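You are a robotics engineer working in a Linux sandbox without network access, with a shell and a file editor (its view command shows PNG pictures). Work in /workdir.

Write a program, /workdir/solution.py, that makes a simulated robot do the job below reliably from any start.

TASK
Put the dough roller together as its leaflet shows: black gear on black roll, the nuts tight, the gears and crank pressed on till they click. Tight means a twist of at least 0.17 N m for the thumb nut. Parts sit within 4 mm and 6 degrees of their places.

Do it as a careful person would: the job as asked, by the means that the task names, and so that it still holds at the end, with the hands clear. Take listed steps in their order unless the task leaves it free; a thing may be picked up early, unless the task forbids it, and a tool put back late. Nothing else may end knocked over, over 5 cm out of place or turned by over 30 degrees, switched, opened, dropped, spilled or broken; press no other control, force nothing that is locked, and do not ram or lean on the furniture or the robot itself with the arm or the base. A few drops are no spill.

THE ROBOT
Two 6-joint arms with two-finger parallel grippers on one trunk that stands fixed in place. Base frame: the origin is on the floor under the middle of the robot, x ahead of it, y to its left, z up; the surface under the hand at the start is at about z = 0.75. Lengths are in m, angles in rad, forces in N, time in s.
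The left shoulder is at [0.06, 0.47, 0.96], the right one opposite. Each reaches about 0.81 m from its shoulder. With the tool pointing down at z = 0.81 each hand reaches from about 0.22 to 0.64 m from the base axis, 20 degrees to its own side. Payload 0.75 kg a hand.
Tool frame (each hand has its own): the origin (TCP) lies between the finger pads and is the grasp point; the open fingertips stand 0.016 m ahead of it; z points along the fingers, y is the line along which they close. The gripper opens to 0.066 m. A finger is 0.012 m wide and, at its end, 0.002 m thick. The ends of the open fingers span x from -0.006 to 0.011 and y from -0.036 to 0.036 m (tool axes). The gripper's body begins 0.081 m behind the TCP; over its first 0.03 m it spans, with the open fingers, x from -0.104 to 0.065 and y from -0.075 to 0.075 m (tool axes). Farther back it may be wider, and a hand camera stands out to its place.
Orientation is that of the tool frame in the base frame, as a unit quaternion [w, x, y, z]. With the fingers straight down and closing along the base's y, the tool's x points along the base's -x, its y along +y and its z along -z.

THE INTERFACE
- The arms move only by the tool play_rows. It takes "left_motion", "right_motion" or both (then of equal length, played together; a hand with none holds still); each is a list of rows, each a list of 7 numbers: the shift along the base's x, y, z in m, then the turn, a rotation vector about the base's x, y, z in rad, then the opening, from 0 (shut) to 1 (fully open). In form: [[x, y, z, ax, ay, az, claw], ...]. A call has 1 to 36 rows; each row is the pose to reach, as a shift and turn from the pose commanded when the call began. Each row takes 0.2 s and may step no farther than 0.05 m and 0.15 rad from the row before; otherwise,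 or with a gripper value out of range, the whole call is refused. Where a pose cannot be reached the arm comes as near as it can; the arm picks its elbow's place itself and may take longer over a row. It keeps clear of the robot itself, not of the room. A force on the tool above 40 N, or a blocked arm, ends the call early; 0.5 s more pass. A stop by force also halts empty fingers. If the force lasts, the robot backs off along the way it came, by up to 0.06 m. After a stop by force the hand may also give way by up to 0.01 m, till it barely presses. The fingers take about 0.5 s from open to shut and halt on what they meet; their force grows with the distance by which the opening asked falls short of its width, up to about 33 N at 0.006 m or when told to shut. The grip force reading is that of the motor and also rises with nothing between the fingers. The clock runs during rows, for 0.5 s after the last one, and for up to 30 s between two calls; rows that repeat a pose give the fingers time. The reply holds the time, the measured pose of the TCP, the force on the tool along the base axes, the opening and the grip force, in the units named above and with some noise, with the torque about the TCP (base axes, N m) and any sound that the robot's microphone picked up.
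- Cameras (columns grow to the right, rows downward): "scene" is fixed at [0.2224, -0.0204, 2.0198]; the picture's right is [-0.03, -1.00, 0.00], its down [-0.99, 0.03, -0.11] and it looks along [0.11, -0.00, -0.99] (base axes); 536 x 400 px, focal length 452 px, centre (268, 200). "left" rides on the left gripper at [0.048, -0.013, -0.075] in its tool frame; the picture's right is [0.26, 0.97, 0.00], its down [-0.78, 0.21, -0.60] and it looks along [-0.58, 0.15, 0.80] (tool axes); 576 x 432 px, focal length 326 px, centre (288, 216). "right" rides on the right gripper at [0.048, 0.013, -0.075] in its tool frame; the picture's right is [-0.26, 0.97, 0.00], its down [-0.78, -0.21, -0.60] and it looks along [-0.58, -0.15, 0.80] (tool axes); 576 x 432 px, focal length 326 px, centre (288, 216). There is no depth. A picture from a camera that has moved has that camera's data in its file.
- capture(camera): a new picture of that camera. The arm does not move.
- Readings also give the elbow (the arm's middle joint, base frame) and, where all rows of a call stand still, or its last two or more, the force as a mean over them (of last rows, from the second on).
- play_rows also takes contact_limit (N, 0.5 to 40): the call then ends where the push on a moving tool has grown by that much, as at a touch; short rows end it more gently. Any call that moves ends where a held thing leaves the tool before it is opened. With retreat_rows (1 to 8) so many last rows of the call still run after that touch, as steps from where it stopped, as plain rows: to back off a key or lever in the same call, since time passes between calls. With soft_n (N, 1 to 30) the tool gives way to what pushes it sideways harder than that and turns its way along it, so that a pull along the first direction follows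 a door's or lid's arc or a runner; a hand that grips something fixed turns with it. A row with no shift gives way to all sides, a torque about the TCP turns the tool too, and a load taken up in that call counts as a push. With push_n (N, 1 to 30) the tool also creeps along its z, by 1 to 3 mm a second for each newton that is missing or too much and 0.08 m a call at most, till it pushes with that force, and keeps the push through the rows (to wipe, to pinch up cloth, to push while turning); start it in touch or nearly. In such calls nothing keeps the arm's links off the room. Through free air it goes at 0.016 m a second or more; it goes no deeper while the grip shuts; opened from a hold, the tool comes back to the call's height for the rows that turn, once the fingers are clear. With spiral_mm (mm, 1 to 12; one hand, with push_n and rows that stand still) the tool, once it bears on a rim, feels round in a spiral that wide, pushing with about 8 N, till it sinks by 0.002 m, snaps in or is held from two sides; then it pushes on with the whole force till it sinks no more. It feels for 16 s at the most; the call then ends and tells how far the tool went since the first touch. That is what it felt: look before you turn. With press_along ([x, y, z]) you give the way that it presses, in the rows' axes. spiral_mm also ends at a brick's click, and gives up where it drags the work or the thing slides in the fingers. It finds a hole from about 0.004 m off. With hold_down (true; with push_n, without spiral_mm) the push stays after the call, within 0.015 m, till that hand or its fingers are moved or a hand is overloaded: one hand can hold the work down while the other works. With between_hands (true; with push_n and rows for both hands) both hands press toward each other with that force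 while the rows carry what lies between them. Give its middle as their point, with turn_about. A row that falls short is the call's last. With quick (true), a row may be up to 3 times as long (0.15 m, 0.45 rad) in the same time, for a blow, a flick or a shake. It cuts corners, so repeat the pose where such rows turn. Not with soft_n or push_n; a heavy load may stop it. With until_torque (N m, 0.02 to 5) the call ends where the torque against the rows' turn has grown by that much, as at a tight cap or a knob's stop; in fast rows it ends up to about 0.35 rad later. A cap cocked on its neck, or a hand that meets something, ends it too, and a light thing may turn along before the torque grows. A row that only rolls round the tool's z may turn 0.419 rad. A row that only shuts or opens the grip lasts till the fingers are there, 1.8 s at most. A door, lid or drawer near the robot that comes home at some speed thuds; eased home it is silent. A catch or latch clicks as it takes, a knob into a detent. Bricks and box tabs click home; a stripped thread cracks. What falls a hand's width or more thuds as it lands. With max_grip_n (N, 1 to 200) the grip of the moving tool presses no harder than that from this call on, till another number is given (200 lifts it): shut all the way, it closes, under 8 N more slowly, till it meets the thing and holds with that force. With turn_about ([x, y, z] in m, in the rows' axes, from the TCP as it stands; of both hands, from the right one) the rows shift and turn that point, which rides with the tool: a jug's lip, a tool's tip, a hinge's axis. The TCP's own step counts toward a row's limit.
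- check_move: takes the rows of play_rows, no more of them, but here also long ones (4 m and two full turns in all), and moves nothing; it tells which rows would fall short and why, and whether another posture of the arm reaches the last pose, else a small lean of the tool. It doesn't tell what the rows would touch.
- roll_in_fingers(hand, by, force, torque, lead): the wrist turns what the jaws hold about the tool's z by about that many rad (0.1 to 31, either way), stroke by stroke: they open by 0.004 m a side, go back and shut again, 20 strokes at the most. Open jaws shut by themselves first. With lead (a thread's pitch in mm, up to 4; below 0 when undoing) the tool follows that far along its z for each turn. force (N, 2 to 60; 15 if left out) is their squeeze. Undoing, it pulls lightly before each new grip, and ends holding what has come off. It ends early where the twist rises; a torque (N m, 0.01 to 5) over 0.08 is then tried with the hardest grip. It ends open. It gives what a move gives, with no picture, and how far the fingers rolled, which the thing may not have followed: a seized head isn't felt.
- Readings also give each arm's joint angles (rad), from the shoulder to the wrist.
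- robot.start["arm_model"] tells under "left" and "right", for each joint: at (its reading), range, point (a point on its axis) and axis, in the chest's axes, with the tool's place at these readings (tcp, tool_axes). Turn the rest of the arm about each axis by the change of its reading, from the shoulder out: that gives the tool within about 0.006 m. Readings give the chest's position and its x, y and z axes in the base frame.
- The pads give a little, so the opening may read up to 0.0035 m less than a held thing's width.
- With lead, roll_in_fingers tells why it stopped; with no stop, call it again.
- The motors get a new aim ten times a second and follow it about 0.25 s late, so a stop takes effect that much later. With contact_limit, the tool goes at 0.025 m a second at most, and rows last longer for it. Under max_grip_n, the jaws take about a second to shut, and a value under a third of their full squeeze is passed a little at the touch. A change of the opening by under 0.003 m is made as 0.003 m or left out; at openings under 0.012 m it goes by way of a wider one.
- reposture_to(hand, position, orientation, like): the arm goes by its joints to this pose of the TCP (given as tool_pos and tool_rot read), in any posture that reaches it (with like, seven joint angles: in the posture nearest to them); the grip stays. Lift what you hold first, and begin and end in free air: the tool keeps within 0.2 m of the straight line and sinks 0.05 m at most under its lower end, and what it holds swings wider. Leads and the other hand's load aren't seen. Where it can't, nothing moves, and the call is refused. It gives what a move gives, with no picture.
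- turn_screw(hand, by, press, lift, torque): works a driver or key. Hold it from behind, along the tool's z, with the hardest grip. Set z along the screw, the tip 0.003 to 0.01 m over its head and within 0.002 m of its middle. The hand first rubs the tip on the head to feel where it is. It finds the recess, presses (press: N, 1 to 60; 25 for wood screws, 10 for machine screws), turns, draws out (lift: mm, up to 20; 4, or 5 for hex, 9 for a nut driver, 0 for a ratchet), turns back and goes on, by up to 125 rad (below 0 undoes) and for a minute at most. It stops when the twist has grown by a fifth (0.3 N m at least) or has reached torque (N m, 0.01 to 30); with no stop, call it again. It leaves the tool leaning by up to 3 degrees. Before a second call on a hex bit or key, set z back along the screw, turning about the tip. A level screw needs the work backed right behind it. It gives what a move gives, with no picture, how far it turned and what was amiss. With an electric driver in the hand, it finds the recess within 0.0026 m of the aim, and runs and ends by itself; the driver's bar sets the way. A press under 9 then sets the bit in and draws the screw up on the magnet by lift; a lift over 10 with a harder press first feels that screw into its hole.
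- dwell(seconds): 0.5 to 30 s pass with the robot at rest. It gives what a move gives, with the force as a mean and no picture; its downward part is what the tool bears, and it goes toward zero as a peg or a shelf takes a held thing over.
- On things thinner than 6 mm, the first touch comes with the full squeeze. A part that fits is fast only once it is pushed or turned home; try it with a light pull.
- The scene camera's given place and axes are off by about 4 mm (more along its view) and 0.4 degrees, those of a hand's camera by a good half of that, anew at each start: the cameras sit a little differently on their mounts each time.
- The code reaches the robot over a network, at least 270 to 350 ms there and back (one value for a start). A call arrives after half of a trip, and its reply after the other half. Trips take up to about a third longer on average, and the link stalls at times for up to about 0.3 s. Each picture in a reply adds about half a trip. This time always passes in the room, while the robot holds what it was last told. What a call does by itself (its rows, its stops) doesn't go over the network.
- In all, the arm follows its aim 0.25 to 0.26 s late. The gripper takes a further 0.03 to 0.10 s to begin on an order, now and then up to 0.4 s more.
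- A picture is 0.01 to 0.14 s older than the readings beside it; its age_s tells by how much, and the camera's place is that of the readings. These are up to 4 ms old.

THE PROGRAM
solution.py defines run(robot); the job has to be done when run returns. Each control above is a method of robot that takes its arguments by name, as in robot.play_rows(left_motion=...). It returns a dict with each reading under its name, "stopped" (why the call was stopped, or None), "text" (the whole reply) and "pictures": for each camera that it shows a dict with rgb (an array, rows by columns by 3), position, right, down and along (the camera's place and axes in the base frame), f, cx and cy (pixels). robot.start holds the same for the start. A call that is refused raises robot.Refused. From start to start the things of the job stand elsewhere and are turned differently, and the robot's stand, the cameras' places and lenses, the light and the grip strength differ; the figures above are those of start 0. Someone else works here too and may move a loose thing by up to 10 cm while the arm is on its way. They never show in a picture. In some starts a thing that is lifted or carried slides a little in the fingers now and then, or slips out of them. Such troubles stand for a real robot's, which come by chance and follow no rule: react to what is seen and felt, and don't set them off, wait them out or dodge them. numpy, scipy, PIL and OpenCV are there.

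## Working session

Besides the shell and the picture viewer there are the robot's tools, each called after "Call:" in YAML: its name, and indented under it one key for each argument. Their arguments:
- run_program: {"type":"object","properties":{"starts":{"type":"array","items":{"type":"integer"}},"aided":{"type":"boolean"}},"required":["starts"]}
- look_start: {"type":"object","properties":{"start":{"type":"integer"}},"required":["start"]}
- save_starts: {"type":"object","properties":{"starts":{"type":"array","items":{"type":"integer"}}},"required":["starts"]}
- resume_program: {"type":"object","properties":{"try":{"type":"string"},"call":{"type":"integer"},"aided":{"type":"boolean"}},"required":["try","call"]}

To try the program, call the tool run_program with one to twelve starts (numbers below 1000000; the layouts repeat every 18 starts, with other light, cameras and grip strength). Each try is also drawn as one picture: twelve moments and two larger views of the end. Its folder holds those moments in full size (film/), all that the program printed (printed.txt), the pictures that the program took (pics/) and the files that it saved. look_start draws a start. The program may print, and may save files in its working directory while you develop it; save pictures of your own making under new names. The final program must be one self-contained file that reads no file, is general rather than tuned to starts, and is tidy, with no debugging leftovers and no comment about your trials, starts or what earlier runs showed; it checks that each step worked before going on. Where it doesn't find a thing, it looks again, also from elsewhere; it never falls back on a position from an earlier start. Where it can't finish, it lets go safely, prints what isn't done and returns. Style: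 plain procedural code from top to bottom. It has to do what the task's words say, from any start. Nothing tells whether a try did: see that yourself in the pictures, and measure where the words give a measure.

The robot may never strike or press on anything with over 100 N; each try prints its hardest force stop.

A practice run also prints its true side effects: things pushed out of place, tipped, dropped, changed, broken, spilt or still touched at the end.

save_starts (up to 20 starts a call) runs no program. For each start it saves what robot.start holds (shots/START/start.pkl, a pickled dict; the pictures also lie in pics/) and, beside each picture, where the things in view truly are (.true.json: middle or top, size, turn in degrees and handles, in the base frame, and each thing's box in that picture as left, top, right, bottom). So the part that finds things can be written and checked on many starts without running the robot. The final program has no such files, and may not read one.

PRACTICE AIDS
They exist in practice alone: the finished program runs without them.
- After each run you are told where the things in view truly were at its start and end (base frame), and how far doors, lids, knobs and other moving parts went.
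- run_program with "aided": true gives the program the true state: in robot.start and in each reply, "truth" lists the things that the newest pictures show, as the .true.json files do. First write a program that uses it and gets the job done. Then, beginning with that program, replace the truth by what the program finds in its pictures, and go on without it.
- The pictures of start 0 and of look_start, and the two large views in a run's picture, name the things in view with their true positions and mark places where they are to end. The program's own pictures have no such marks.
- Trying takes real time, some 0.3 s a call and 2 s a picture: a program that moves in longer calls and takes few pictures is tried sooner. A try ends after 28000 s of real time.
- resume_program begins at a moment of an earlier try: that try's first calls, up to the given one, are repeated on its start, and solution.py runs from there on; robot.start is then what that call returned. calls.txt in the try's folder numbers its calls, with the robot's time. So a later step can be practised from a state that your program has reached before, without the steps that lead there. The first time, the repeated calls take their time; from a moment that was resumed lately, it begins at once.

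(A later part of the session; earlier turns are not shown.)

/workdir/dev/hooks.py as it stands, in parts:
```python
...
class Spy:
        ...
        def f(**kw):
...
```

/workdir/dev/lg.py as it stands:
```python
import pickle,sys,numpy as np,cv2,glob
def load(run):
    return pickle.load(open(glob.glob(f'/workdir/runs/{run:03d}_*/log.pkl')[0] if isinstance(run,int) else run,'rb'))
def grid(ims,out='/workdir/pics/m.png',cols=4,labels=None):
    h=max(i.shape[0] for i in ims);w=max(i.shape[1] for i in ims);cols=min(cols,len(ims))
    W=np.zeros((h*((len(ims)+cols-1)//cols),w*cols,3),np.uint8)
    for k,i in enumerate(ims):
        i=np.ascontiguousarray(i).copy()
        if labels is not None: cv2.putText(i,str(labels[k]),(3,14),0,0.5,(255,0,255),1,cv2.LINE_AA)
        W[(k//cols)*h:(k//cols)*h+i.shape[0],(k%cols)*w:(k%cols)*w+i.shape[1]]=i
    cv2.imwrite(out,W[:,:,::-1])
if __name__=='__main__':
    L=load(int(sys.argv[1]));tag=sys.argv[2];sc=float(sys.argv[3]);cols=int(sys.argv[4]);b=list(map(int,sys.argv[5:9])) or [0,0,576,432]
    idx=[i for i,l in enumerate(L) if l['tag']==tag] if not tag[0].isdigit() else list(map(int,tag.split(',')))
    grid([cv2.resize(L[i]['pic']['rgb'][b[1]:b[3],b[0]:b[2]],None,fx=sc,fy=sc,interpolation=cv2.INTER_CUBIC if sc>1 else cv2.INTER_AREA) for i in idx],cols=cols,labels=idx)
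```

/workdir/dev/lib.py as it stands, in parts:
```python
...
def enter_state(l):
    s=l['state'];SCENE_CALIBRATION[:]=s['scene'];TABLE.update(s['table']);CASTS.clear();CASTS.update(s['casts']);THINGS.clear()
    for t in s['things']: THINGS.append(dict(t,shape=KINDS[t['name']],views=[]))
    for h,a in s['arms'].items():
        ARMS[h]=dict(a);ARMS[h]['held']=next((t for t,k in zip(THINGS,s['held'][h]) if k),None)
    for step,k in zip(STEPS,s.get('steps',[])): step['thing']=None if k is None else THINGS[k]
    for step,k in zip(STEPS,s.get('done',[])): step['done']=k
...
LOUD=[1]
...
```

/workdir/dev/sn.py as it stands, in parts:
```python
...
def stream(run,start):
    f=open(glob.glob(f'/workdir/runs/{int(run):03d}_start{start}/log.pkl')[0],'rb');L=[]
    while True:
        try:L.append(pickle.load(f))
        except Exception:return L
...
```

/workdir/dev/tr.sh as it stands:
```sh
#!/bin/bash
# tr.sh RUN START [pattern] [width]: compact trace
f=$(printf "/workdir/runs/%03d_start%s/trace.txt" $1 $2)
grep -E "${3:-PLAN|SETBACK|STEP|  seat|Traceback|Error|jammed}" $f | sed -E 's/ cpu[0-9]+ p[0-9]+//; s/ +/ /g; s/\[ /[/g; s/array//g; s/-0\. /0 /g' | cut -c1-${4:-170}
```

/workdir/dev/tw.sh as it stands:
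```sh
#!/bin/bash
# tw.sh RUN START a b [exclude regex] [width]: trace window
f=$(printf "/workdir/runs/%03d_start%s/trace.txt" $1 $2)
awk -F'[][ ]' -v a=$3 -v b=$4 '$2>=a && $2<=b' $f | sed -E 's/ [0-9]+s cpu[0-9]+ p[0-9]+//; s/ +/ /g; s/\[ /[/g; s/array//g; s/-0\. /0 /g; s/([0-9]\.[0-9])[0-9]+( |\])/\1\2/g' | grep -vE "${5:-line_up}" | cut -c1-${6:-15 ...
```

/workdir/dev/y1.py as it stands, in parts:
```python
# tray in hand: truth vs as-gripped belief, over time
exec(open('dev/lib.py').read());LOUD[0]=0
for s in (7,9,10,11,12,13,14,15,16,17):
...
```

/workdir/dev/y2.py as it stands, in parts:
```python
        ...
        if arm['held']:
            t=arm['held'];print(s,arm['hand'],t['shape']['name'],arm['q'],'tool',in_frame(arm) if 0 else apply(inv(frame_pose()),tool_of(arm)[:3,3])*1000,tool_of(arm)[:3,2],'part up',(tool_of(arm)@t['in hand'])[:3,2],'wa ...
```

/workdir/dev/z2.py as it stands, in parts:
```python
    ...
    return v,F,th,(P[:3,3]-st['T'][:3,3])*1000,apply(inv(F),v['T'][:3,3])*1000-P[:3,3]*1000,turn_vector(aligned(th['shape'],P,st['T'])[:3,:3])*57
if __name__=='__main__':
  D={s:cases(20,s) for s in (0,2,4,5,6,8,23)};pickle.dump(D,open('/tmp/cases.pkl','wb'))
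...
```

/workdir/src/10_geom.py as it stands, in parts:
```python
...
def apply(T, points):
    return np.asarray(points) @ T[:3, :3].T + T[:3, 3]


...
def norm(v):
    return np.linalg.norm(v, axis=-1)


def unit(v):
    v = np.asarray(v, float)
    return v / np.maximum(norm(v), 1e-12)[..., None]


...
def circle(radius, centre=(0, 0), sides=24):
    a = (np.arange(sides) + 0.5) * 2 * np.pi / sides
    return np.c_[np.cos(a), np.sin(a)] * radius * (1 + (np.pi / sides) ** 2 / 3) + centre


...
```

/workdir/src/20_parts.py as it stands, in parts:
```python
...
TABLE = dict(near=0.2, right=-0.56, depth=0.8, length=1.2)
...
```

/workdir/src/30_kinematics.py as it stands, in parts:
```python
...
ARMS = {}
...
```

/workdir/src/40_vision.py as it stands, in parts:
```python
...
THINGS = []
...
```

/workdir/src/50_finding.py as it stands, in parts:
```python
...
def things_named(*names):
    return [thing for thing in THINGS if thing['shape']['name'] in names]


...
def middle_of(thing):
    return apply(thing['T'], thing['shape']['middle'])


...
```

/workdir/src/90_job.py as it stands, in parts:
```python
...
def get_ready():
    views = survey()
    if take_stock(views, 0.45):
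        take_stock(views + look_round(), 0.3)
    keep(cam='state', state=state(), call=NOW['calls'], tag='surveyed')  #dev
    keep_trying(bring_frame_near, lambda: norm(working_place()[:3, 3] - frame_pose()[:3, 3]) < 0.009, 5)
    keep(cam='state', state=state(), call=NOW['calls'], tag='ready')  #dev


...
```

```bash
cd /workdir && dev/tw.sh 21 9 900 1215 'line_up|held|frame|sight|at grasp|down|grip' 130 | head -34; dev/tw.sh 21 9 1841 1975 'line_up|held|frame|sight|at grasp|down|grip|press' 170 | head -30
```

```text
[901] seat 0.3 0.5 [131 151] [-0.1 0.2 -0.4 1.5 0.2 0. ] truth (([-0.1, -0.1, -0.5]), 0, None)
[901] STEP nut done
[905] inspect nut 0.5 at [673. -381. 762.] up [0.6 0.2 0.7] err [-1. -3. 1.] tilt 42
[907] inspect nut 0.6 at [672. -381. 762.] up [0.6 0.2 0.7] err [-2. -3. 1.] tilt 42
[907] PLAN nut 11.6 right [0. 0. 11.] [0.4 -0.3 -0.7] [0.1 -0.2 -0.9] None
[933] inspect nut 0.5 at [329. -192. 762.] up [0.9 0.4 0 ] err [-1. -1. -0.] tilt 90
[935] inspect nut 0.5 at [329. -191. 761.] up [0.9 -0.2 -0.0] err [-1. 0 -1.] tilt 90
[935] PLAN nut 11.4 right [0. 0. 11.] [0.0 0.0 -1. ] [0. 0. -1.] None
[955] inspect nut 0.5 at [328. -198. 763.] up [0.9 -0.3 -0.0] err [-1. -1. 1.] tilt 90
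[958] inspect nut 0.5 at [328. -198. 762.] up [0.9 -0.3 0 ] err [-1. -1. -0.] tilt 90
[958] PLAN nut 11.4 right [0. 0. 11.] [-0.2 0.1 -0.9] [-0.1 0.2 -0.9] None
[982] inspect nut 0.6 at [328. -196. 762.] up [0.9 -0.3 -0.0] err [0 -1. -0.] tilt 90
[982] PLAN nut 11.4 right [0. 0. 11.] [-0.0 -0.0 -1. ] [0. 0. -1.] None
[1005] inspect nut 0.6 at [326. -197. 763.] up [0.9 -0.3 -0.0] err [-1. -1. 1.] tilt 90
[1005] PLAN nut 11.4 right [0. 0. 11.] [-0.2 0.1 -0.9] [-0.1 0.2 -0.9] None
[1028] inspect nut 0.5 at [326. -198. 761.] up [0.9 -0.3 -0.0] err [0 -2. -1.] tilt 90
[1031] inspect nut 0.5 at [326. -197. 761.] up [0.9 -0.3 -0.0] err [0 -1. -1.] tilt 90
[1031] PLAN nut 11.4 right [0. 0. 11.] [-0.0 -0.0 -1. ] [0. 0. -1.] None
[1052] inspect nut 0.5 at [328. -196. 762.] up [0.9 -0.3 0.0] err [-1. 0 -0.] tilt 90
[1054] inspect nut 0.5 at [328. -197. 761.] up [1. -0.0 -0.0] err [-1. -1. -1.] tilt 90
[1054] PLAN nut 11.4 right [0. 0. 11.] [-0.0 -0.0 -1. ] [0. 0. -1.] None
[1076] inspect nut 0.6 at [327. -198. 763.] up [0.9 -0.3 -0.0] err [-1. -1. 1.] tilt 90
[1076] PLAN nut 11.4 right [0. 0. 11.] [-0.2 0.1 -0.9] [-0.1 0.2 -0.9] None
[1097] inspect nut 0.6 at [327. -197. 762.] up [1. -0.0 0.0] err [0. -1. -0.] tilt 90
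[1097] PLAN nut 11.4 right [0. 0. 11.] [-0.0 -0.0 -1. ] [0. 0. -1.] None
[1119] inspect nut 0.6 at [326. -197. 762.] up [0.9 -0.3 0.0] err [-1. 0 -0.] tilt 90
[1119] PLAN nut 11.4 right [0. 0. 11.] [-0.0 -0.0 -1. ] [0. 0. -1.] None
[1141] inspect nut 0.5 at [327. -197. 762.] up [1. -0.0 0.0] err [-1. -1. 0.] tilt 90
[1144] inspect nut 0.5 at [327. -197. 762.] up [1. -0.0 0.0] err [-1. -1. -0.] tilt 90
[1144] PLAN nut 11.4 right [0. 0. 11.] [-0.0 -0.0 -1. ] [0. 0. -1.] None
[1169] inspect nut 0.5 at [327. -198. 760.] up [-1. 0.0 0.0] err [-1. -1. -2.] tilt 90
[1171] inspect nut 0.4 at [327. -198. 760.] up [1. -0.0 0.0] err [-1. -1. -2.] tilt 90
[1171] PLAN nut 11.4 right [0. 0. 11.] [-0.0 -0.0 -1. ] [0. 0. -1.] None
[1192] inspect nut 0.5 at [328. -198. 760.] up [1. 0.0 0. ] err [-1. -1. -2.] tilt 90
[1841] inspect crank 0.5 at [596. -392. 768.] up [0 1. -0.0]
[1841] PLAN crank 2.4 right [22. 0. -52.] [-0.0 0.7 -0.7] [-0.5 0.7 -0.5 ] [117. -15.5]
[1876] feel 0 (19.6 -2.4 0.3) (16.6 -1.7 -0.5) (13.6 -0.4 -0.6) (12.7 -0.4 0.1)
[1877] entry crank 0 12.7 seen (12.2 -0.2 -0.3) of 14.5
[1885] play_rows None heard: snap
[1889] dwell None 
[1892] seat 0.2 0.3 [237 281] [-0.9 3.3 1.2 4.8 0.9 -7.7 ] truth None
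[1896] seat 0.3 0.6 [243 276 109 124] [-2.4 0.8 0.7 7.1 0.6 0.2] truth None
[1896] STEP crank NOT DONE
[1896] PLAN crank 0.1 right [15.5 0. 0. ] [0.1 0.9 -0.2 ] [0.1 0.9 -0.2] [117. -15.5]
[1925] dwell None 
[1928] seat 0.3 0.6 [106 232] [-2.5 0.2 1.0 6.7 0.9 0.1] truth None
[1936] seat 0.3 0.6 [108 233 219 244] [-2.3 0.4 0.4 6.7 0.0 0.1] truth None
[1936] STEP crank NOT DONE
[1936] PLAN crank 0.1 right [15.5 0. 0. ] [0.1 0.9 -0.2] [0.1 0.9 -0.2] [117. -15.5]
[1962] dwell None 
[1965] seat 0.3 0.3 [90 116] [-24.6 -14.4 2.9 0.9 -3.2 -1.8] truth None
[1971] seat 0.2 0.2 [135 191 160 210] [-4.8 -2.9 0.1 0.1 0.0 -1.4] truth None
[1971] STEP crank NOT DONE
[1975] inspect crank 0.6 at [400. -120. 782.] up [-0.1 -0.9 -0.1]
[1975] PLAN crank 2.4 right [42. 0. -52.] [-0.1 0.8 -0.5] [0.3 0.7 -0.6] [117. -15.5]
```

```bash
cd /workdir && python3 dev/sn.py 21 9 1890-1940,seat 380; for s in 7 11 12 13 14 15 16; do dev/tr.sh 21 $s 'PLAN crank|  seat|STEP crank' 120 | awk '/PLAN crank/{f=1} f{print} /STEP crank done/{exit}'; done; dev/tw.sh 21 9 1896 1925 'line_up|held|frame|sight' 190 | head -12
```

```text
10
[1658 3682s] PLAN crank 2.4 right [22. 0. -52.] [-0.01 0.71 -0.71] [-0.48 0.72 -0.5 ] [117. -15.5]
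[1680 3729s] PLAN crank 2.4 right [42. 0. -52.] [0.02 0.71 -0.71] [-0.48 0.72 -0.5 ] [117. -15.5]
[1727 3838s] seat 0.62 0.61 [265 231] [-3. -0.61 0.16 -0.15 0.14 0.19] truth None
[1727 3838s] STEP crank done
[1217 2690s] PLAN crank 2.4 right [22. 0. -52.] [0. 0.71 -0.71] [-0.48 0.72 -0.5 ] [117. -15.5]
[1263 2807s] seat 0.67 0.67 [270 250] [-2.34 0.36 0.31 -0.12 -0.01 -0.44] truth None
[1263 2807s] STEP crank done
[1154 3264s] PLAN crank 6.9 right [7.25 0. -26. ] [0.26 -0.01 -0.97] [0. 0.26 -0.97] None
[1179 3324s] PLAN crank 2.4 right [22. 0. -52.] [-0.71 0.01 -0.71] [-0.5 0.7 -0.5] [117. -15.5]
[1225 3435s] seat 0.57 0.56 [297 199] [-2.5 0.58 -0.21 0.09 0.41 -0.07] truth None
[1225 3435s] STEP crank done
[1385 2825s] PLAN crank 2.4 right [22. 0. -52.] [0 0.71 -0.71] [-0.48 0.72 -0.5 ] [117. -15.5]
[1426 2927s] seat 0.7 0.72 [238 238] [-1.82 -0.05 0.58 0.51 -0.01 0.07] truth None
[1426 2927s] STEP crank done
[1382 3057s] PLAN crank 2.4 right [22. 0. -52.] [-0.01 0.71 -0.71] [-0.49 0.71 -0.5 ] [117. -15.5]
[1422 3156s] seat 0.62 0.63 [271 190] [-1.84 0.26 0.61 0.74 0.31 0.17] truth None
[1422 3156s] STEP crank done
[1110 2406s] PLAN crank 2.4 right [22. 0. -52.] [0 0.71 -0.71] [-0.47 0.73 -0.5 ] [117. -15.5]
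[1157 2516s] seat 0.61 0.63 [293 262] [-1.8 -0.49 0.74 1.18 0.39 -0.01] truth None
[1157 2516s] STEP crank done
[1896] seat 0.3 0.6 [243 276 109 124] [-2.4 0.8 0.7 7.1 0.6 0.2] truth None
[1896] STEP crank NOT DONE
[1896] PLAN crank 0.1 right [15.5 0. 0. ] [0.1 0.9 -0.2 ] [0.1 0.9 -0.2] [117. -15.5]
[1905] at grasp [0.5 -0.0 -0.7] 
[1906] grip 18.8 of 19.8
[1910] press 0 left -1.9 F [-3.7, -9.0, 1.7] T [-0.09, 0.03, 0.0] w 0.0 g 33.0 [1.4 0.0 0.2 -0.1 -0.3 0.0]
[1911] press 4 left -2.0 F [-3.9, -14.5, 2.1] T [-0.11, -0.01, 0.0] w 0.0 g 33.3 [1.4 0.0 0.2 -0.1 -0.2 0.0]
[1912] press 8 left -2.6 F [-2.6, -16.5, 2.4] T [-0.1, 0.0, 0.0] w 0.0 g 33.4 [1.6 0.0 -0.0 -0.0 -0.3 -0.0]
[1913] press 12 left -2.9 F [-2.2, -18.6, 3.1] T [-0.33, 0.03, 0.0] w 0.0 g 33.3 [1.7 0.0 -0.2 -0.1 -0.3 -0.1]
[1914] press 16 left -3.1 F [-4.1, -26.2, 3.2] T [-0.23, -0.01, 0.0] w 0.0 g 33.1 [1.5 0.0 0 -0.1 -0.1 0.0]
[1915] press 20 left -3.5 F [-3.8, -31.3, 2.9] T [-0.13, 0.01, 0.1] w 0.0 g 32.7 [1.6 0.0 -0.1 -0.0 -0.4 -0.0]
[1916] press 24 left -3.8 F [-2.6, -32.4, 2.8] T [-0.28, 0.04, -0.0] w 0.0 g 33.0 [1.7 0.0 -0.6 -0.3 -0.2 -0.0]
```

View /workdir/pics/m.png

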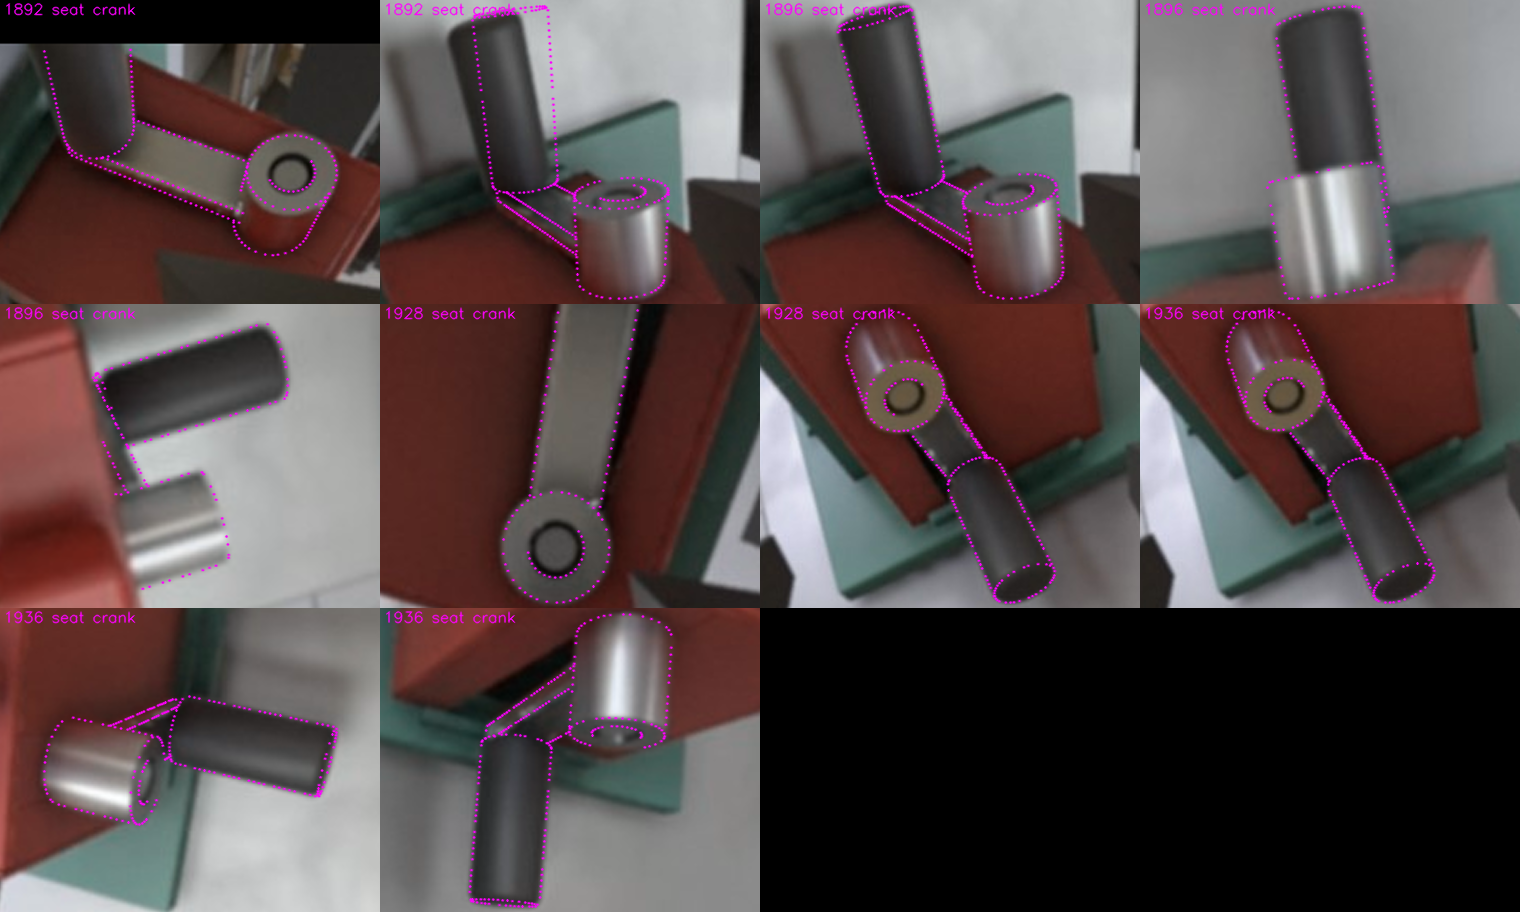

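```bash
cd /workdir && for s in 7 9 11 12 13 14 15 16 17; do echo -n "$s: "; grep -E '  entry' runs/021_start$s/trace.txt | sed -E 's/.*entry (.*) ([0-9]) -?[0-9.]+ seen.*/\1 \2/' | awk '{n=$NF; $NF=""; if(n==0){printf "| %s", $0} else printf "%s", n}'; echo; done; dev/tw.sh 21 9 1330 1420 'line_up|held|frame|sight' 420 | head -9;  dev/tw.sh 21 9 470 560 'line_up|held|frame|sight' 300 | head -12
```

```text
7: | tray 123456| tray 12| block | block 1| idler roll | drive roll | bar 1| bar | nut | nut | nut 12345| nut | black gear | white gear | cover | crank | chute 1
9: | tray 1| block | block | idler roll | drive roll | bar | bar 123456| bar | nut 1| nut | black gear | white gear | cover 123456| cover 12345| crank | crank 1| guard 1
11: | tray 12| block | block 1| idler roll | drive roll | bar | bar | nut | nut | nut | nut | black gear | white gear | cover | crank | guard | chute 
12: | tray 1234| block | block | idler roll | drive roll | bar | bar | nut | nut 1| black gear | white gear | cover | crank | chute 
13: | tray 1| block 
14: | tray 123456| tray | block | block | idler roll | drive roll | bar | bar | nut | nut | nut | nut 12| black gear | white gear | cover | crank | chute 1
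15: | tray 123456| tray | block | block | idler roll | drive roll | bar | bar | nut 12| nut | nut | nut 12| black gear | white gear | cover | crank | guard 1| chute 
16: | tray 1| block | block | idler roll | drive roll | bar | bar | nut | nut | nut | nut 12| black gear | white gear | cover | crank | guard | chute 
17: | tray 123456| tray 12345| tray 1| block | block | idler roll | drive roll | bar 12| bar | nut | black gear | cover 12| cover | crank 
[1337] search cover 0.7 at [649. -511. 771.] up [1. 0.0 0. ] err [-1. -2. -3.] tilt 90
[1341] inspect cover 0.7 at [647. -513. 774.] up [1. 0 -0.] err [-3. -4. -0.] tilt 90
[1341] PLAN cover 5.5 right [14. -31.1 55. ] [0 0. -1.] [0 0. -1.] None
[1355] at grasp [-1.6 -0.1 -2.9 ] 
[1356] grip 14.2 of 15.7
[1362] down 0.0 [2.2 1.0 3.4]
[1369] inspect cover 0.7 at [454. -347. 773.] up [1. 0 0.0] err [-2. 1. -1.] tilt 90
[1369] PLAN cover 1.1 right [1. 0. 106.] [0.3 0.6 -0.7] [0 0.7 -0.7] [98.6 0. ]
[1376] at grasp [-0.2 0.1 -0.5] 
[472] inspect bar 0.6 at [422. -401. 769.] up [-0.0 0 1. ] err [-3. -1. 1.] tilt 0
[472] PLAN bar 0.5 right [0. 0. 15.] [0.7 -0.0 -0.7] [0.7 0. -0.7] [-70.1 0. ]
[482] at grasp [-0.4 -0.0 -1. ] 
[483] grip 14.8 of 12.0
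[486] REFUSED reposture_to it found no way there; nothing moved [0.7211390102307795, 0.1741217831683244, 0.0, 1.9124992422374791, -0.058191177130695264, 0.3255706142280436, 0.5] [0.3 -0.0 2.5 0.4 -0.2 -0.1]
[509] feel 3 (1.2 0.3 22.9) (-0.3 -0.1 22.6) R(0.7 1.2 21.4) (-0.5 1.8 22.2) R(0.3 1.2 21.0) (-0.7 1.0 20.4) R(-0.0 0.8 18.2) (-0.3 -0.4 15.0) (-0.4 -0.1 15.1)
[510] entry bar 0 15.2 seen (-2.1 -0.7 14.9) of 3.0
[522] feel 3 (1.1 -1.2 22.8) (0.4 0.1 22.5) R(1.7 0.1 18.1) (0.4 0.1 17.4) R(1.3 0.6 15.1) (0.2 0.3 15.3) R(1.3 -0.4 12.2) (0.1 1.0 11.4)
[523] entry bar 1 9.5 seen (-0.4 8.7 11.3) of 3.0
[529] second look 0.4 [298 222 0] [0.5 0.5 0. ] [-4. -1.8 4.7 -0.5 4.2 -0.6] at [411. 74. 881.] up [0.0 0.0 1. ] err [9. 2. 2.] tilt 5
[560] feel 3 (0.4 0.1 24.3) R(1.8 -0.7 23.1) (-1.7 -0.7 22.0) R(0.1 0.5 19.8) (0.3 0.6 20.0) R(2.5 2.1 20.6) (-0.4 -0.8 21.3)
```

```bash
cd /workdir && for s in 7 15 16 14; do grep -E -B3 '  entry nut [0-9]' runs/021_start$s/trace.txt | grep -E 'feel|entry nut' | sed -E 's/ [0-9]+s cpu[0-9]+ p[0-9]+//; s/ +/ /g' | awk '/feel/{f=$0;next} {split($0,a," "); if (a[5]>9 || a[4]>0) print substr(f,1,230) " => " a[4],a[5],a[7],a[8],a[9]}' | head -6; done;  dev/tw.sh 21 9 1376 1560 'line_up|held|frame|sight' 330 | head -12
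```

```text
[1204] feel 0 (1.0 -0.2 12.5) (0.0 0.1 9.1) (0.5 0.4 9.0) => 0 10.5 (0.1 -1.4 9.7)
[1216] feel 1 (1.1 -0.1 11.7) (1.7 1.3 11.9) R(3.6 0.4 13.9) (-0.1 1.5 11.2) (0.2 0.4 7.4) (0.1 1.0 4.5) (0.1 0.9 4.5) => 1 5.4 (-0.3 -2.9 10.6)
[1241] feel 3 (0.5 0.9 18.6) R(0.9 0.2 18.7) (0.4 0.1 18.4) R(2.1 -2.6 18.2) (1.2 -1.0 18.3) R(2.0 -4.8 18.4) (1.8 -2.8 17.9) => 2 18.0 (1.6 -1.7 17.8)
[1260] feel 3 (1.4 0.6 17.8) R(3.2 -2.1 17.4) (2.3 0.0 17.7) R(4.7 -2.4 18.1) (4.2 -1.9 17.2) R(6.6 -5.1 17.5) (6.9 -4.7 16.7) => 3 17.8 (8.0 -2.7 12.0)
[1284] feel 3 (1.2 0.0 18.0) R(2.3 -2.1 18.2) (2.8 -1.6 18.0) R(2.5 -3.6 17.7) (2.1 -3.6 17.5) R(2.7 -5.7 17.4) (2.1 -4.3 16.5) => 4 16.4 (0.4 -2.8 16.7)
[1300] feel 3 (-0.2 -0.9 11.0) (0.2 -0.8 10.0) R(0.2 -1.0 10.0) (0.4 -0.8 9.9) R(0.2 -0.9 9.8) (0.3 -0.7 9.7) R(0.3 -0.9 9.8) (0.2 -0.7 9.6) => 5 9.8 (-1.0 -3.3 9.0)
[836] feel 3 (0.2 0.8 17.8) R(0.1 2.3 17.8) (-0.3 1.1 18.0) R(-0.0 3.0 18.0) (0.1 2.6 17.9) R(1.8 4.7 17.7) (0.9 3.2 17.9) => 1 17.7 (0.5 3.2 17.8)
[860] feel 0 (1.0 -0.5 12.2) (0.5 -0.5 8.8) (0.4 -0.3 8.7) => 2 8.2 (0.1 -0.7 8.4)
[1126] feel 3 (-0.5 1.0 14.9) (-0.4 0.9 14.1) R(-0.9 0.3 14.0) (-0.8 0.1 13.9) R(-0.3 0.3 14.0) (-0.3 0.0 13.5) R(0.6 0.0 13.7) (-0.3 0.3 13.3) => 0 13.3 (-0.0 0.0 13.4)
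[1138] feel 3 (-0.9 0.6 14.4) (-1.1 0.6 14.2) R(-0.4 0.8 14.1) (-0.4 0.7 13.9) R(-0.5 0.7 13.9) (-0.4 0.5 13.3) R(-0.8 0.5 13.6) (-0.7 0.3 13.4) => 1 13.4 (-0.4 0.2 13.6)
[1158] feel 0 (-0.3 -0.3 13.0) (-0.2 0.6 10.2) (0.3 0.6 6.4) (0.2 0.8 6.3) => 2 6.8 (0.4 -0.3 7.0)
[814] feel 3 (0.2 0.5 14.3) (0.4 0.8 13.3) R(0.0 1.2 13.4) (0.2 1.1 13.3) R(-0.4 1.8 13.7) (0.2 0.4 13.2) R(0.5 0.7 13.2) (-0.0 0.2 13.0) => 0 13.7 (-0.1 -0.7 13.7)
[834] feel 3 (1.0 1.4 16.2) (1.2 0.9 15.4) R(2.7 -0.4 15.3) (2.7 -0.1 15.2) R(5.3 -2.7 15.5) (2.7 -0.2 15.5) R(0.8 -0.0 15.0) (0.5 0.3 14.8) => 1 14.9 (0.1 0.2 14.9)
[862] feel 3 (1.9 -0.2 17.2) (-0.2 -0.0 15.0) (0.0 0.4 13.9) R(-0.4 -0.1 13.4) (-0.5 0.0 13.0) R(-1.0 -1.4 12.2) (-0.7 -0.3 12.4) R(-1.1 -1.5 11.4) (-0.8 -0.4 9.4) (-0.9 -0.5 7.3) (-0.7 -0.3 6.3) => 2 5.9 (-0.7 -0.2 6.0)
[1069] feel 3 (-0.6 0.6 16.2) R(-0.3 0.5 16.1) (-0.3 0.1 15.6) R(-1.3 -0.2 15.8) (-0.9 -0.3 15.7) R(-1.1 -0.0 15.8) (-1.0 -0.0 15.7) => 0 15.5 (-0.9 0.0 15.5)
[1082] feel 3 (-0.3 0.7 15.9) (-0.4 0.7 15.6) R(0.0 0.2 15.7) (-0.5 0.5 15.3) R(-0.3 0.3 15.3) (0.0 -0.2 15.2) R(-0.3 0.4 15.2) (-0.2 0.2 15.1) => 1 15.5 (-0.3 -0.2 15.5)
[1101] feel 0 (-0.4 0.9 13.4) (1.2 0.1 9.2) (0.5 0.0 6.4) (0.4 0.1 6.3) => 2 6.4 (0.4 -0.1 6.7)
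[1376] at grasp [-0.2 0.1 -0.5] 
[1377] grip 11.0 of 11.4
[1409] feel 3 (-0.3 -0.3 106.3) (0.1 0.4 103.8) (0.6 -0.1 99.7) (-0.1 1.4 97.3) (-0.1 1.6 96.3) R(1.5 2.1 95.4) (-0.4 1.8 95.2) R(0.7 3.9 94.7) (-1.7 1.5 94.2) R(1.5 3.3 93.9) (0.2 1.5 93.9)
[1410] entry cover 0 94.0 seen (0.5 2.2 94.3) of 12.5
[1437] feel 3 (-0.0 -0.7 107.0) (0.3 -0.8 105.2) (-0.0 -1.8 102.9) (-0.2 -0.3 100.9) (-1.0 1.8 100.3) R(0.1 1.7 100.2) (-0.5 1.3 99.7) R(1.2 2.1 99.4) (-0.7 1.0 99.2) R(1.7 2.7 99.5) (-0.3 1.5 99.3)
[1438] entry cover 1 98.4 seen (0.2 -3.0 98.4) of 12.5
[1444] second look 0.2 [480 480 0] [0.1 0.3 0. ] [-11.0 1.6 2.3 1.2 7.7 4.3 ] at [402. -96. 927.] up [-0.1 -0.0 0.9] err [-2. -14. -7.] tilt 31
[1468] feel 3 (0.4 1.6 108.1) (-0.8 0.8 105.9) (-1.1 1.3 104.5) (0.1 -0.2 100.7) (-0.5 -0.4 99.3) (-1.0 0.7 97.7) (-1.0 0.8 95.6) (-1.9 1.5 95.2) R(-0.7 2.4 95.2) (-1.9 1.7 95.1) R(-0.4 3.2 94.7) (-0.8 2.0 94.6) R(1.6 4.5 93.9) (-1.8 0.6 93.8)
[1469] entry cover 2 93.7 seen (-1.6 0.3 94.0) of 12.5
[1489] feel 3 (-0.6 0.7 107.4) (-1.3 1.6 107.0) R(0.7 2.4 106.2) (-2.1 -0.1 104.9) (-1.0 0.5 101.3) (-0.7 -0.3 99.2) (-0.5 -0.3 97.1) (-1.0 0.3 96.0) R(1.3 1.2 94.6) (-3.2 -0.1 95.0) R(0.2 2.2 94.6) (-0.0 1.5 94.3)
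[1490] entry cover 3 94.3 seen (1.6 3.3 94.4) of 12.5
[1513] feel 3 (-1.2 -0.9 107.9) (0.4 0.8 104.9) (0.1 1.3 102.2) (0.2 0.4 100.8) (-0.6 0.2 98.7) (-0.5 0.1 95.3) (-1.8 1.3 94.8) R(-1.3 1.9 94.4) (-1.9 1.8 94.3) R(-0.0 3.3 94.2) (0.2 2.0 93.9) R(1.5 2.6 93.9) (-0.7 1.1 93.8)
```

```bash
cd /workdir && dev/tw.sh 21 12 735 800 'line_up|held|frame' 150 | head -16; python3 dev/sn.py 21 12 738-790,sight,inspect 300
```

```text
[736] seat 0.3 0.4 [133 140 124 108] [0.1 0.2 -0.3 1.3 -0.0 0 ] truth (([0.2, 0.4, -0.5]), 0, None)
[736] STEP nut done
[741] inspect nut 0.7 at [601. -578. 759.] up [-0.0 0.0 1. ] err [-2. -1. 1.] tilt 0
[741] PLAN nut inf
[741] DRAG nut 14 [-39.8 -5.2 0. ] [0.5 -0.5 -0.7] [-4.2 -11.5 21.4 ]
[745] sight 0.0 0 [0.1 0.2 0.7]
[745] SETBACK the nut is not where it was
[754] inspect nut 0.6 at [681. -393. 763.] up [-0.0 -0.0 1. ] err [-1. -1. -3.] tilt 0
[754] PLAN nut inf
[754] DRAG nut 32 [-55.8 -42.8 0. ] [0.4 -0.0 -0.8] [11.5 3.5 19.8]
[757] sight 0.0 0 [-0.7 0.2 -0.8]
[757] SETBACK the nut is not where it was
[764] inspect nut 0.7 at [601. -578. 759.] up [0. 0.0 1. ] err [-2. -1. 1.] tilt 0
[764] PLAN nut inf
[764] DRAG nut 13 [-39.8 5.2 0. ] [0.2 -0.2 -0.9] [-8.6 -7.7 19.3]
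[766] sight 0.4 29 [-1.4 0.3 0.9]
17
```

View /workdir/pics/m.png

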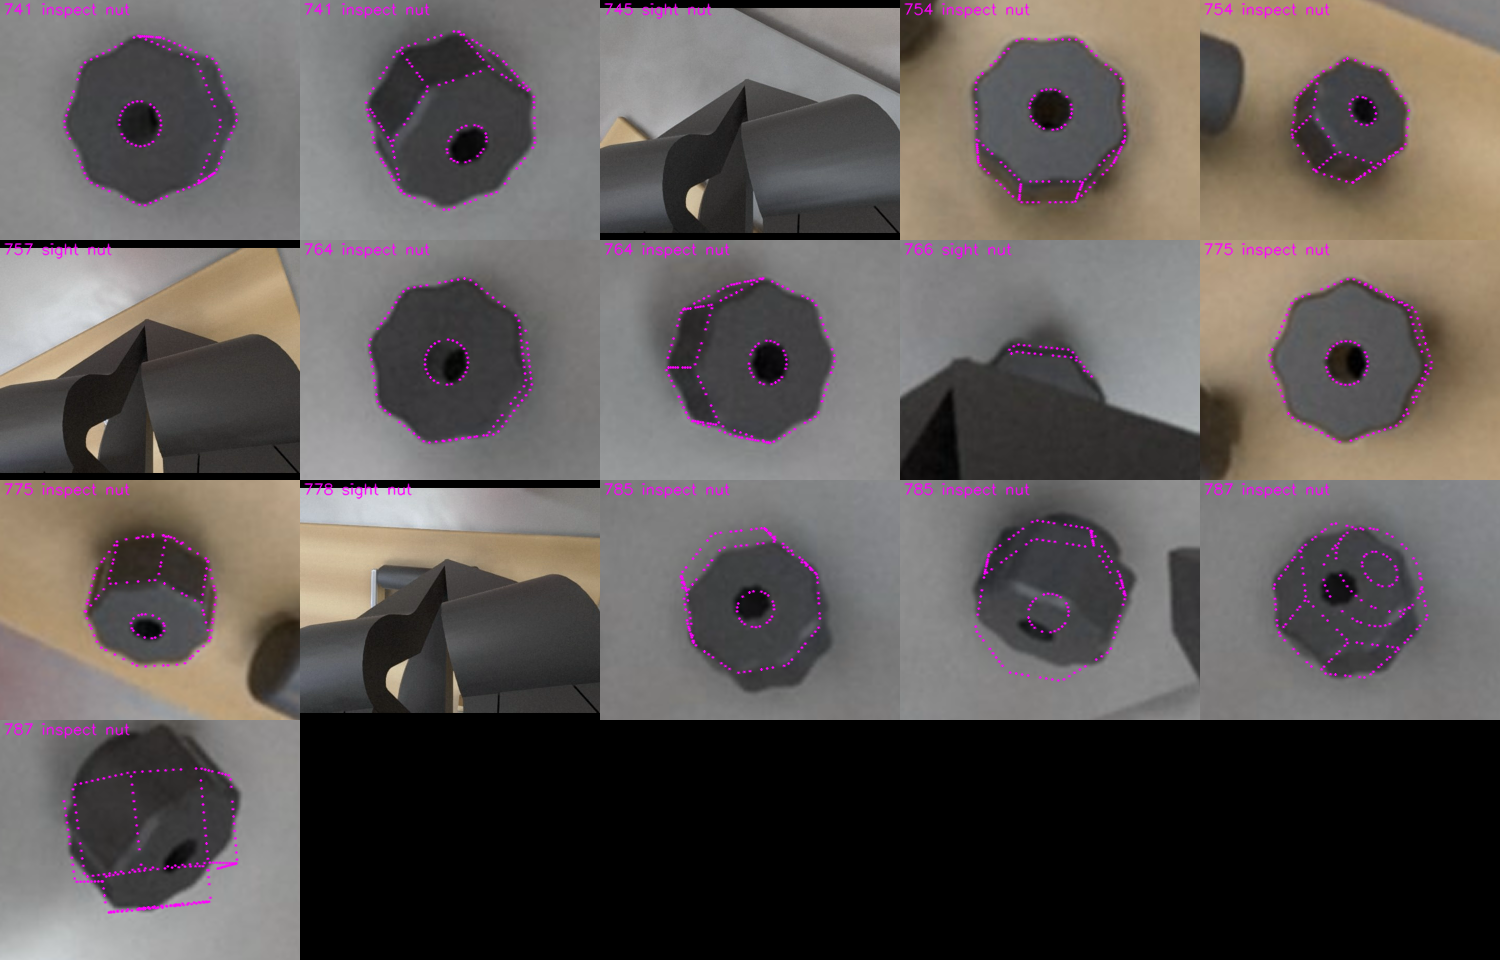

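```bash
cd /workdir && for s in 7 12 14 11 15 16; do echo == $s; dev/tr.sh 21 $s 'inspect guard|PLAN guard|DRAG guard|SETBACK|grip|STEP guard|GIVEN' 150 | awk '/inspect guard/{f=1} f{print} /STEP guard done|GIVEN UP guard/{exit}' | awk '/inspect/{l=$0;next} {if(l)print l; l=""; print}' | sed -E 's/ [0-9]+s\]/]/' | head -13; done
```

```text
== 7
[1732] inspect guard 0.6 at [699. 332. 752.] up [-0.01 -0.91 0.42] err [-6. 7. 0.] tilt 64
[1732] PLAN guard 11.4 left [0. 1.9 28. ] [0.41 -0.07 -0.91] [0.36 -0.21 -0.91] None
[1743] grip 0.0 of 56.0
[1746] SETBACK the fingers missed the guard
[1750] inspect guard 0.66 at [708. 331. 752.] up [0. -0.9 0.44] err [-5. 7. 0.] tilt 64
[1750] PLAN guard 11.4 left [0. 1.9 28. ] [0.41 -0.07 -0.91] [0.36 -0.21 -0.91] None
[1759] grip 0.0 of 56.0
[1762] SETBACK the fingers missed the guard
[1766] inspect guard 0.66 at [710. 331. 752.] up [-0.01 -0.9 0.44] err [-4. 8. -0.] tilt 64
[1766] PLAN guard 11.9 left [0. 1.9 28. ] [0.41 -0.07 -0.91] [0.36 -0.21 -0.91] None
[1776] grip 0.0 of 56.0
[1779] SETBACK the fingers missed the guard
[1783] inspect guard 0.62 at [714. 329. 751.] up [0. -0.9 0.43] err [-4. 7. -1.] tilt 64
== 12
[1230] inspect guard 0.72 at [729. 305. 752.] up [0 -0.9 0.43] err [-1. -1. 0.] tilt 64
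[1230] PLAN guard inf
[1230] DRAG guard 20 [18.38 139.6 0. ] [0.52 -0.25 -0.82] [14.92 -5.9 21.52]
[1255] inspect guard 0.78 at [726. 304. 751.] up [-0.02 -0.9 0.43] err [-1. -2. -1.] tilt 64
[1255] PLAN guard inf
[1255] DRAG guard 17 [18.38 139.6 0. ] [0.7 -0.05 -0.72] [1.93 1.84 58.24]
[1280] inspect guard 0.81 at [735. 323. 753.] up [0 -0.9 0.43] err [-2. 0 1.] tilt 64
[1280] PLAN guard inf
[1280] DRAG guard 18 [-5.25 39.88 0. ] [0.54 -0.17 -0.83] [24.72 -5.9 38.13]
[1295] inspect guard 0.65 at [726. 324. 752.] up [0 -0.9 0.43] err [-2. -2. 0.] tilt 64
[1295] PLAN guard inf
[1295] DRAG guard -53 [18.38 139.6 0. ] [0.61 -0.45 -0.65] [23.25 -9.05 41.59]
[1318] inspect guard 0.78 at [729. 325. 752.] up [0. -0.9 0.43] err [-1. -1. 0.] tilt 64
== 14
[1431] inspect guard 0.72 at [566. 336. 755.] up [0. -0.96 0.29] err [5. -6. -1.] tilt 73
[1431] PLAN guard inf
[1431] DRAG guard 28 [9.19 69.8 0. ] [0.27 -0.27 -0.92] [0.97 -4.33 21.08]
[1443] inspect guard 0.83 at [575. 405. 751.] up [0.01 -0.9 0.44] err [6. -6. -1.] tilt 64
[1443] PLAN guard inf
[1443] DRAG guard 17 [-39.88 -5.25 0. ] [0.26 -0.06 -0.96] [-12.53 -3.37 41.63]
[1454] inspect guard 0.81 at [544. 402. 752.] up [0.01 -0.9 0.43] err [7. -6. -0.] tilt 64
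[1454] PLAN guard inf
[1454] DRAG guard 17 [-39.88 5.25 0. ] [0.44 0.04 -0.9 ] [30.35 -3.37 28.42]
[1465] inspect guard 0.78 at [505. 410. 751.] up [0.01 -0.9 0.44] err [6. -4. -1.] tilt 64
[1465] PLAN guard inf
[1465] DRAG guard 14 [37.17 -15.39 0. ] [0.09 0.04 -1. ] [-43.5 11.04 61.07]
[1475] inspect guard 0.8 at [518. 395. 752.] up [0. -0.9 0.44] err [6. -5. -0.] tilt 64
== 11
[1268] inspect guard 0.68 at [653. 70. 751.] up [0.01 -0.9 0.44] err [2. -4. -1.] tilt 64
[1268] PLAN guard 12.2 left [-49.3 18.3 54. ] [0.58 -0.39 -0.72] [0.7 -0.02 -0.72] None
[1280] grip 2.7 of 4.0
[1296] inspect guard 0.78 at [554. 135. 752.] up [0. -0.91 0.41] err [3. -4. 0.] tilt 64
[1296] PLAN guard 2.5 left [-20. 11.5 27.4] [0.04 0.07 -1. ] [0.94 -0.03 -0.34] [0. -46.1]
[1305] grip 59.1 of 60.8
[1342] STEP guard done
== 15
[1427] inspect guard 0.66 at [510. 228. 786.] up [0.02 -0.03 1. ] err [4. -1. -2.] tilt 2
[1427] PLAN guard 0.2 left [0. 12. 54.] [0.01 -0.5 -0.87] [-0.01 -0.5 -0.87] [0. -46.1]
[1436] grip 26.9 of 27.9
[1499] STEP guard done
== 16
[63] inspect guard 0.81 at [325. 104. 751.] up [0 -0.9 0.43] err [3. -2. -1.] tilt 64
[73] grip 56.0 of 58.0
[96] grip 22.6 of 23.0
[119] grip 24.9 of 24.8
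[120] grip 24.9 of 24.8
[157] grip 2.1 of 4.2
[178] grip 2.1 of 4.2
[249] grip 22.6 of 23.0
[295] grip 22.6 of 23.0
[344] grip 29.3 of 30.0
[381] grip 29.3 of 30.0
[417] grip 12.9 of 12.0
[471] grip 14.8 of 12.0
```

```bash
cd /workdir && cat > dev/y3.py <<'EOF'
exec(open('dev/lib.py').read());LOUD[0]=0
def ready(s,tag='ready'):
    for run in (21,20,19):
        try: L=[l for l in stream(run,s) if l.get('tag')==tag]
        except FileNotFoundError: continue
        if L: return L[0]
if __name__=='__main__':
  ims=[]
  for s in range(18):
    l=ready(s,'surveyed');enter_state(l);out=f'{s:2d}'
    for nm in ('guard','chute'):
        for t in things_named(nm):
            c=middle_of(t);r=c-ARMS['left']['shoulder'];x=t['T'][:3,0]
            out+=f" | {nm} {(c*1000).round()} d {norm(r[:2]):.2f} up {t['T'][2,:3].round(1)} x-to-radial {np.degrees(np.arccos(abs(unit(r[:2])@unit(x[:2])))):.0f}"
    print(out)
    im=np.full((300,420,3),255,np.uint8);f=lambda p:np.c_[(0.72-p[:,1])*300,(1.02-p[:,0])*330].astype(int)
    for t in THINGS:
        col={'guard':(0,160,255),'chute':(255,0,0),'frame':(120,120,0),'nut':(0,0,0),'block':(0,200,200),'cover':(0,0,255)}.get(t['shape']['name'],(150,150,150))
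        P=f(apply(t['T'],t['shape']['corners']));cv2.polylines(im,[cv2.convexHull(P)],True,col,1)
        if 'board' in t['shape']['name']:
            for so in t['shape']['solids'][1:]: cv2.polylines(im,[cv2.convexHull(f(apply(t['T'],so.reshape(-1,3))))],True,col,1)
    for a in ARMS.values():
        for r in (0.555,0.7): cv2.polylines(im,[f(a['shoulder'][:2]+circle(r,sides=90))],True,(200,230,200),1)
    cv2.line(im,*[tuple(int(v) for v in p) for p in f(np.array([[TABLE['near'],TABLE['right']],[TABLE['near'],TABLE['right']+1.2]]))],(0,0,0))
    cv2.putText(im,str(s),(5,20),0,0.6,(0,0,0),2);ims.append(im[20:290])
  cv2.imwrite('pics/m.png',np.vstack([np.hstack((ims+[ims[0]*0]*2)[k:k+4]) for k in range(0,20,4)]))
EOF
python3 dev/y3.py
```

```text
Traceback (most recent call last):
  File "/workdir/dev/y3.py", line 10, in <module>
    l=ready(s,'surveyed');enter_state(l);out=f'{s:2d}'
  File "/workdir/dev/y3.py", line 4, in ready
    try: L=[l for l in stream(run,s) if l.get('tag')==tag]
                       ~~~~~~^^^^^^^
  File "/workdir/dev/sn.py", line 5, in stream
    f=open(glob.glob(f'/workdir/runs/{int(run):03d}_start{start}/log.pkl')[0],'rb');L=[]
           ~~~~~~~~~~~~~~~~~~~~~~~~~~~~~~~~~~~~~~~~~~~~~~~~~~~~~~~~~~~~~~~^^^
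IndexError: list index out of range
```

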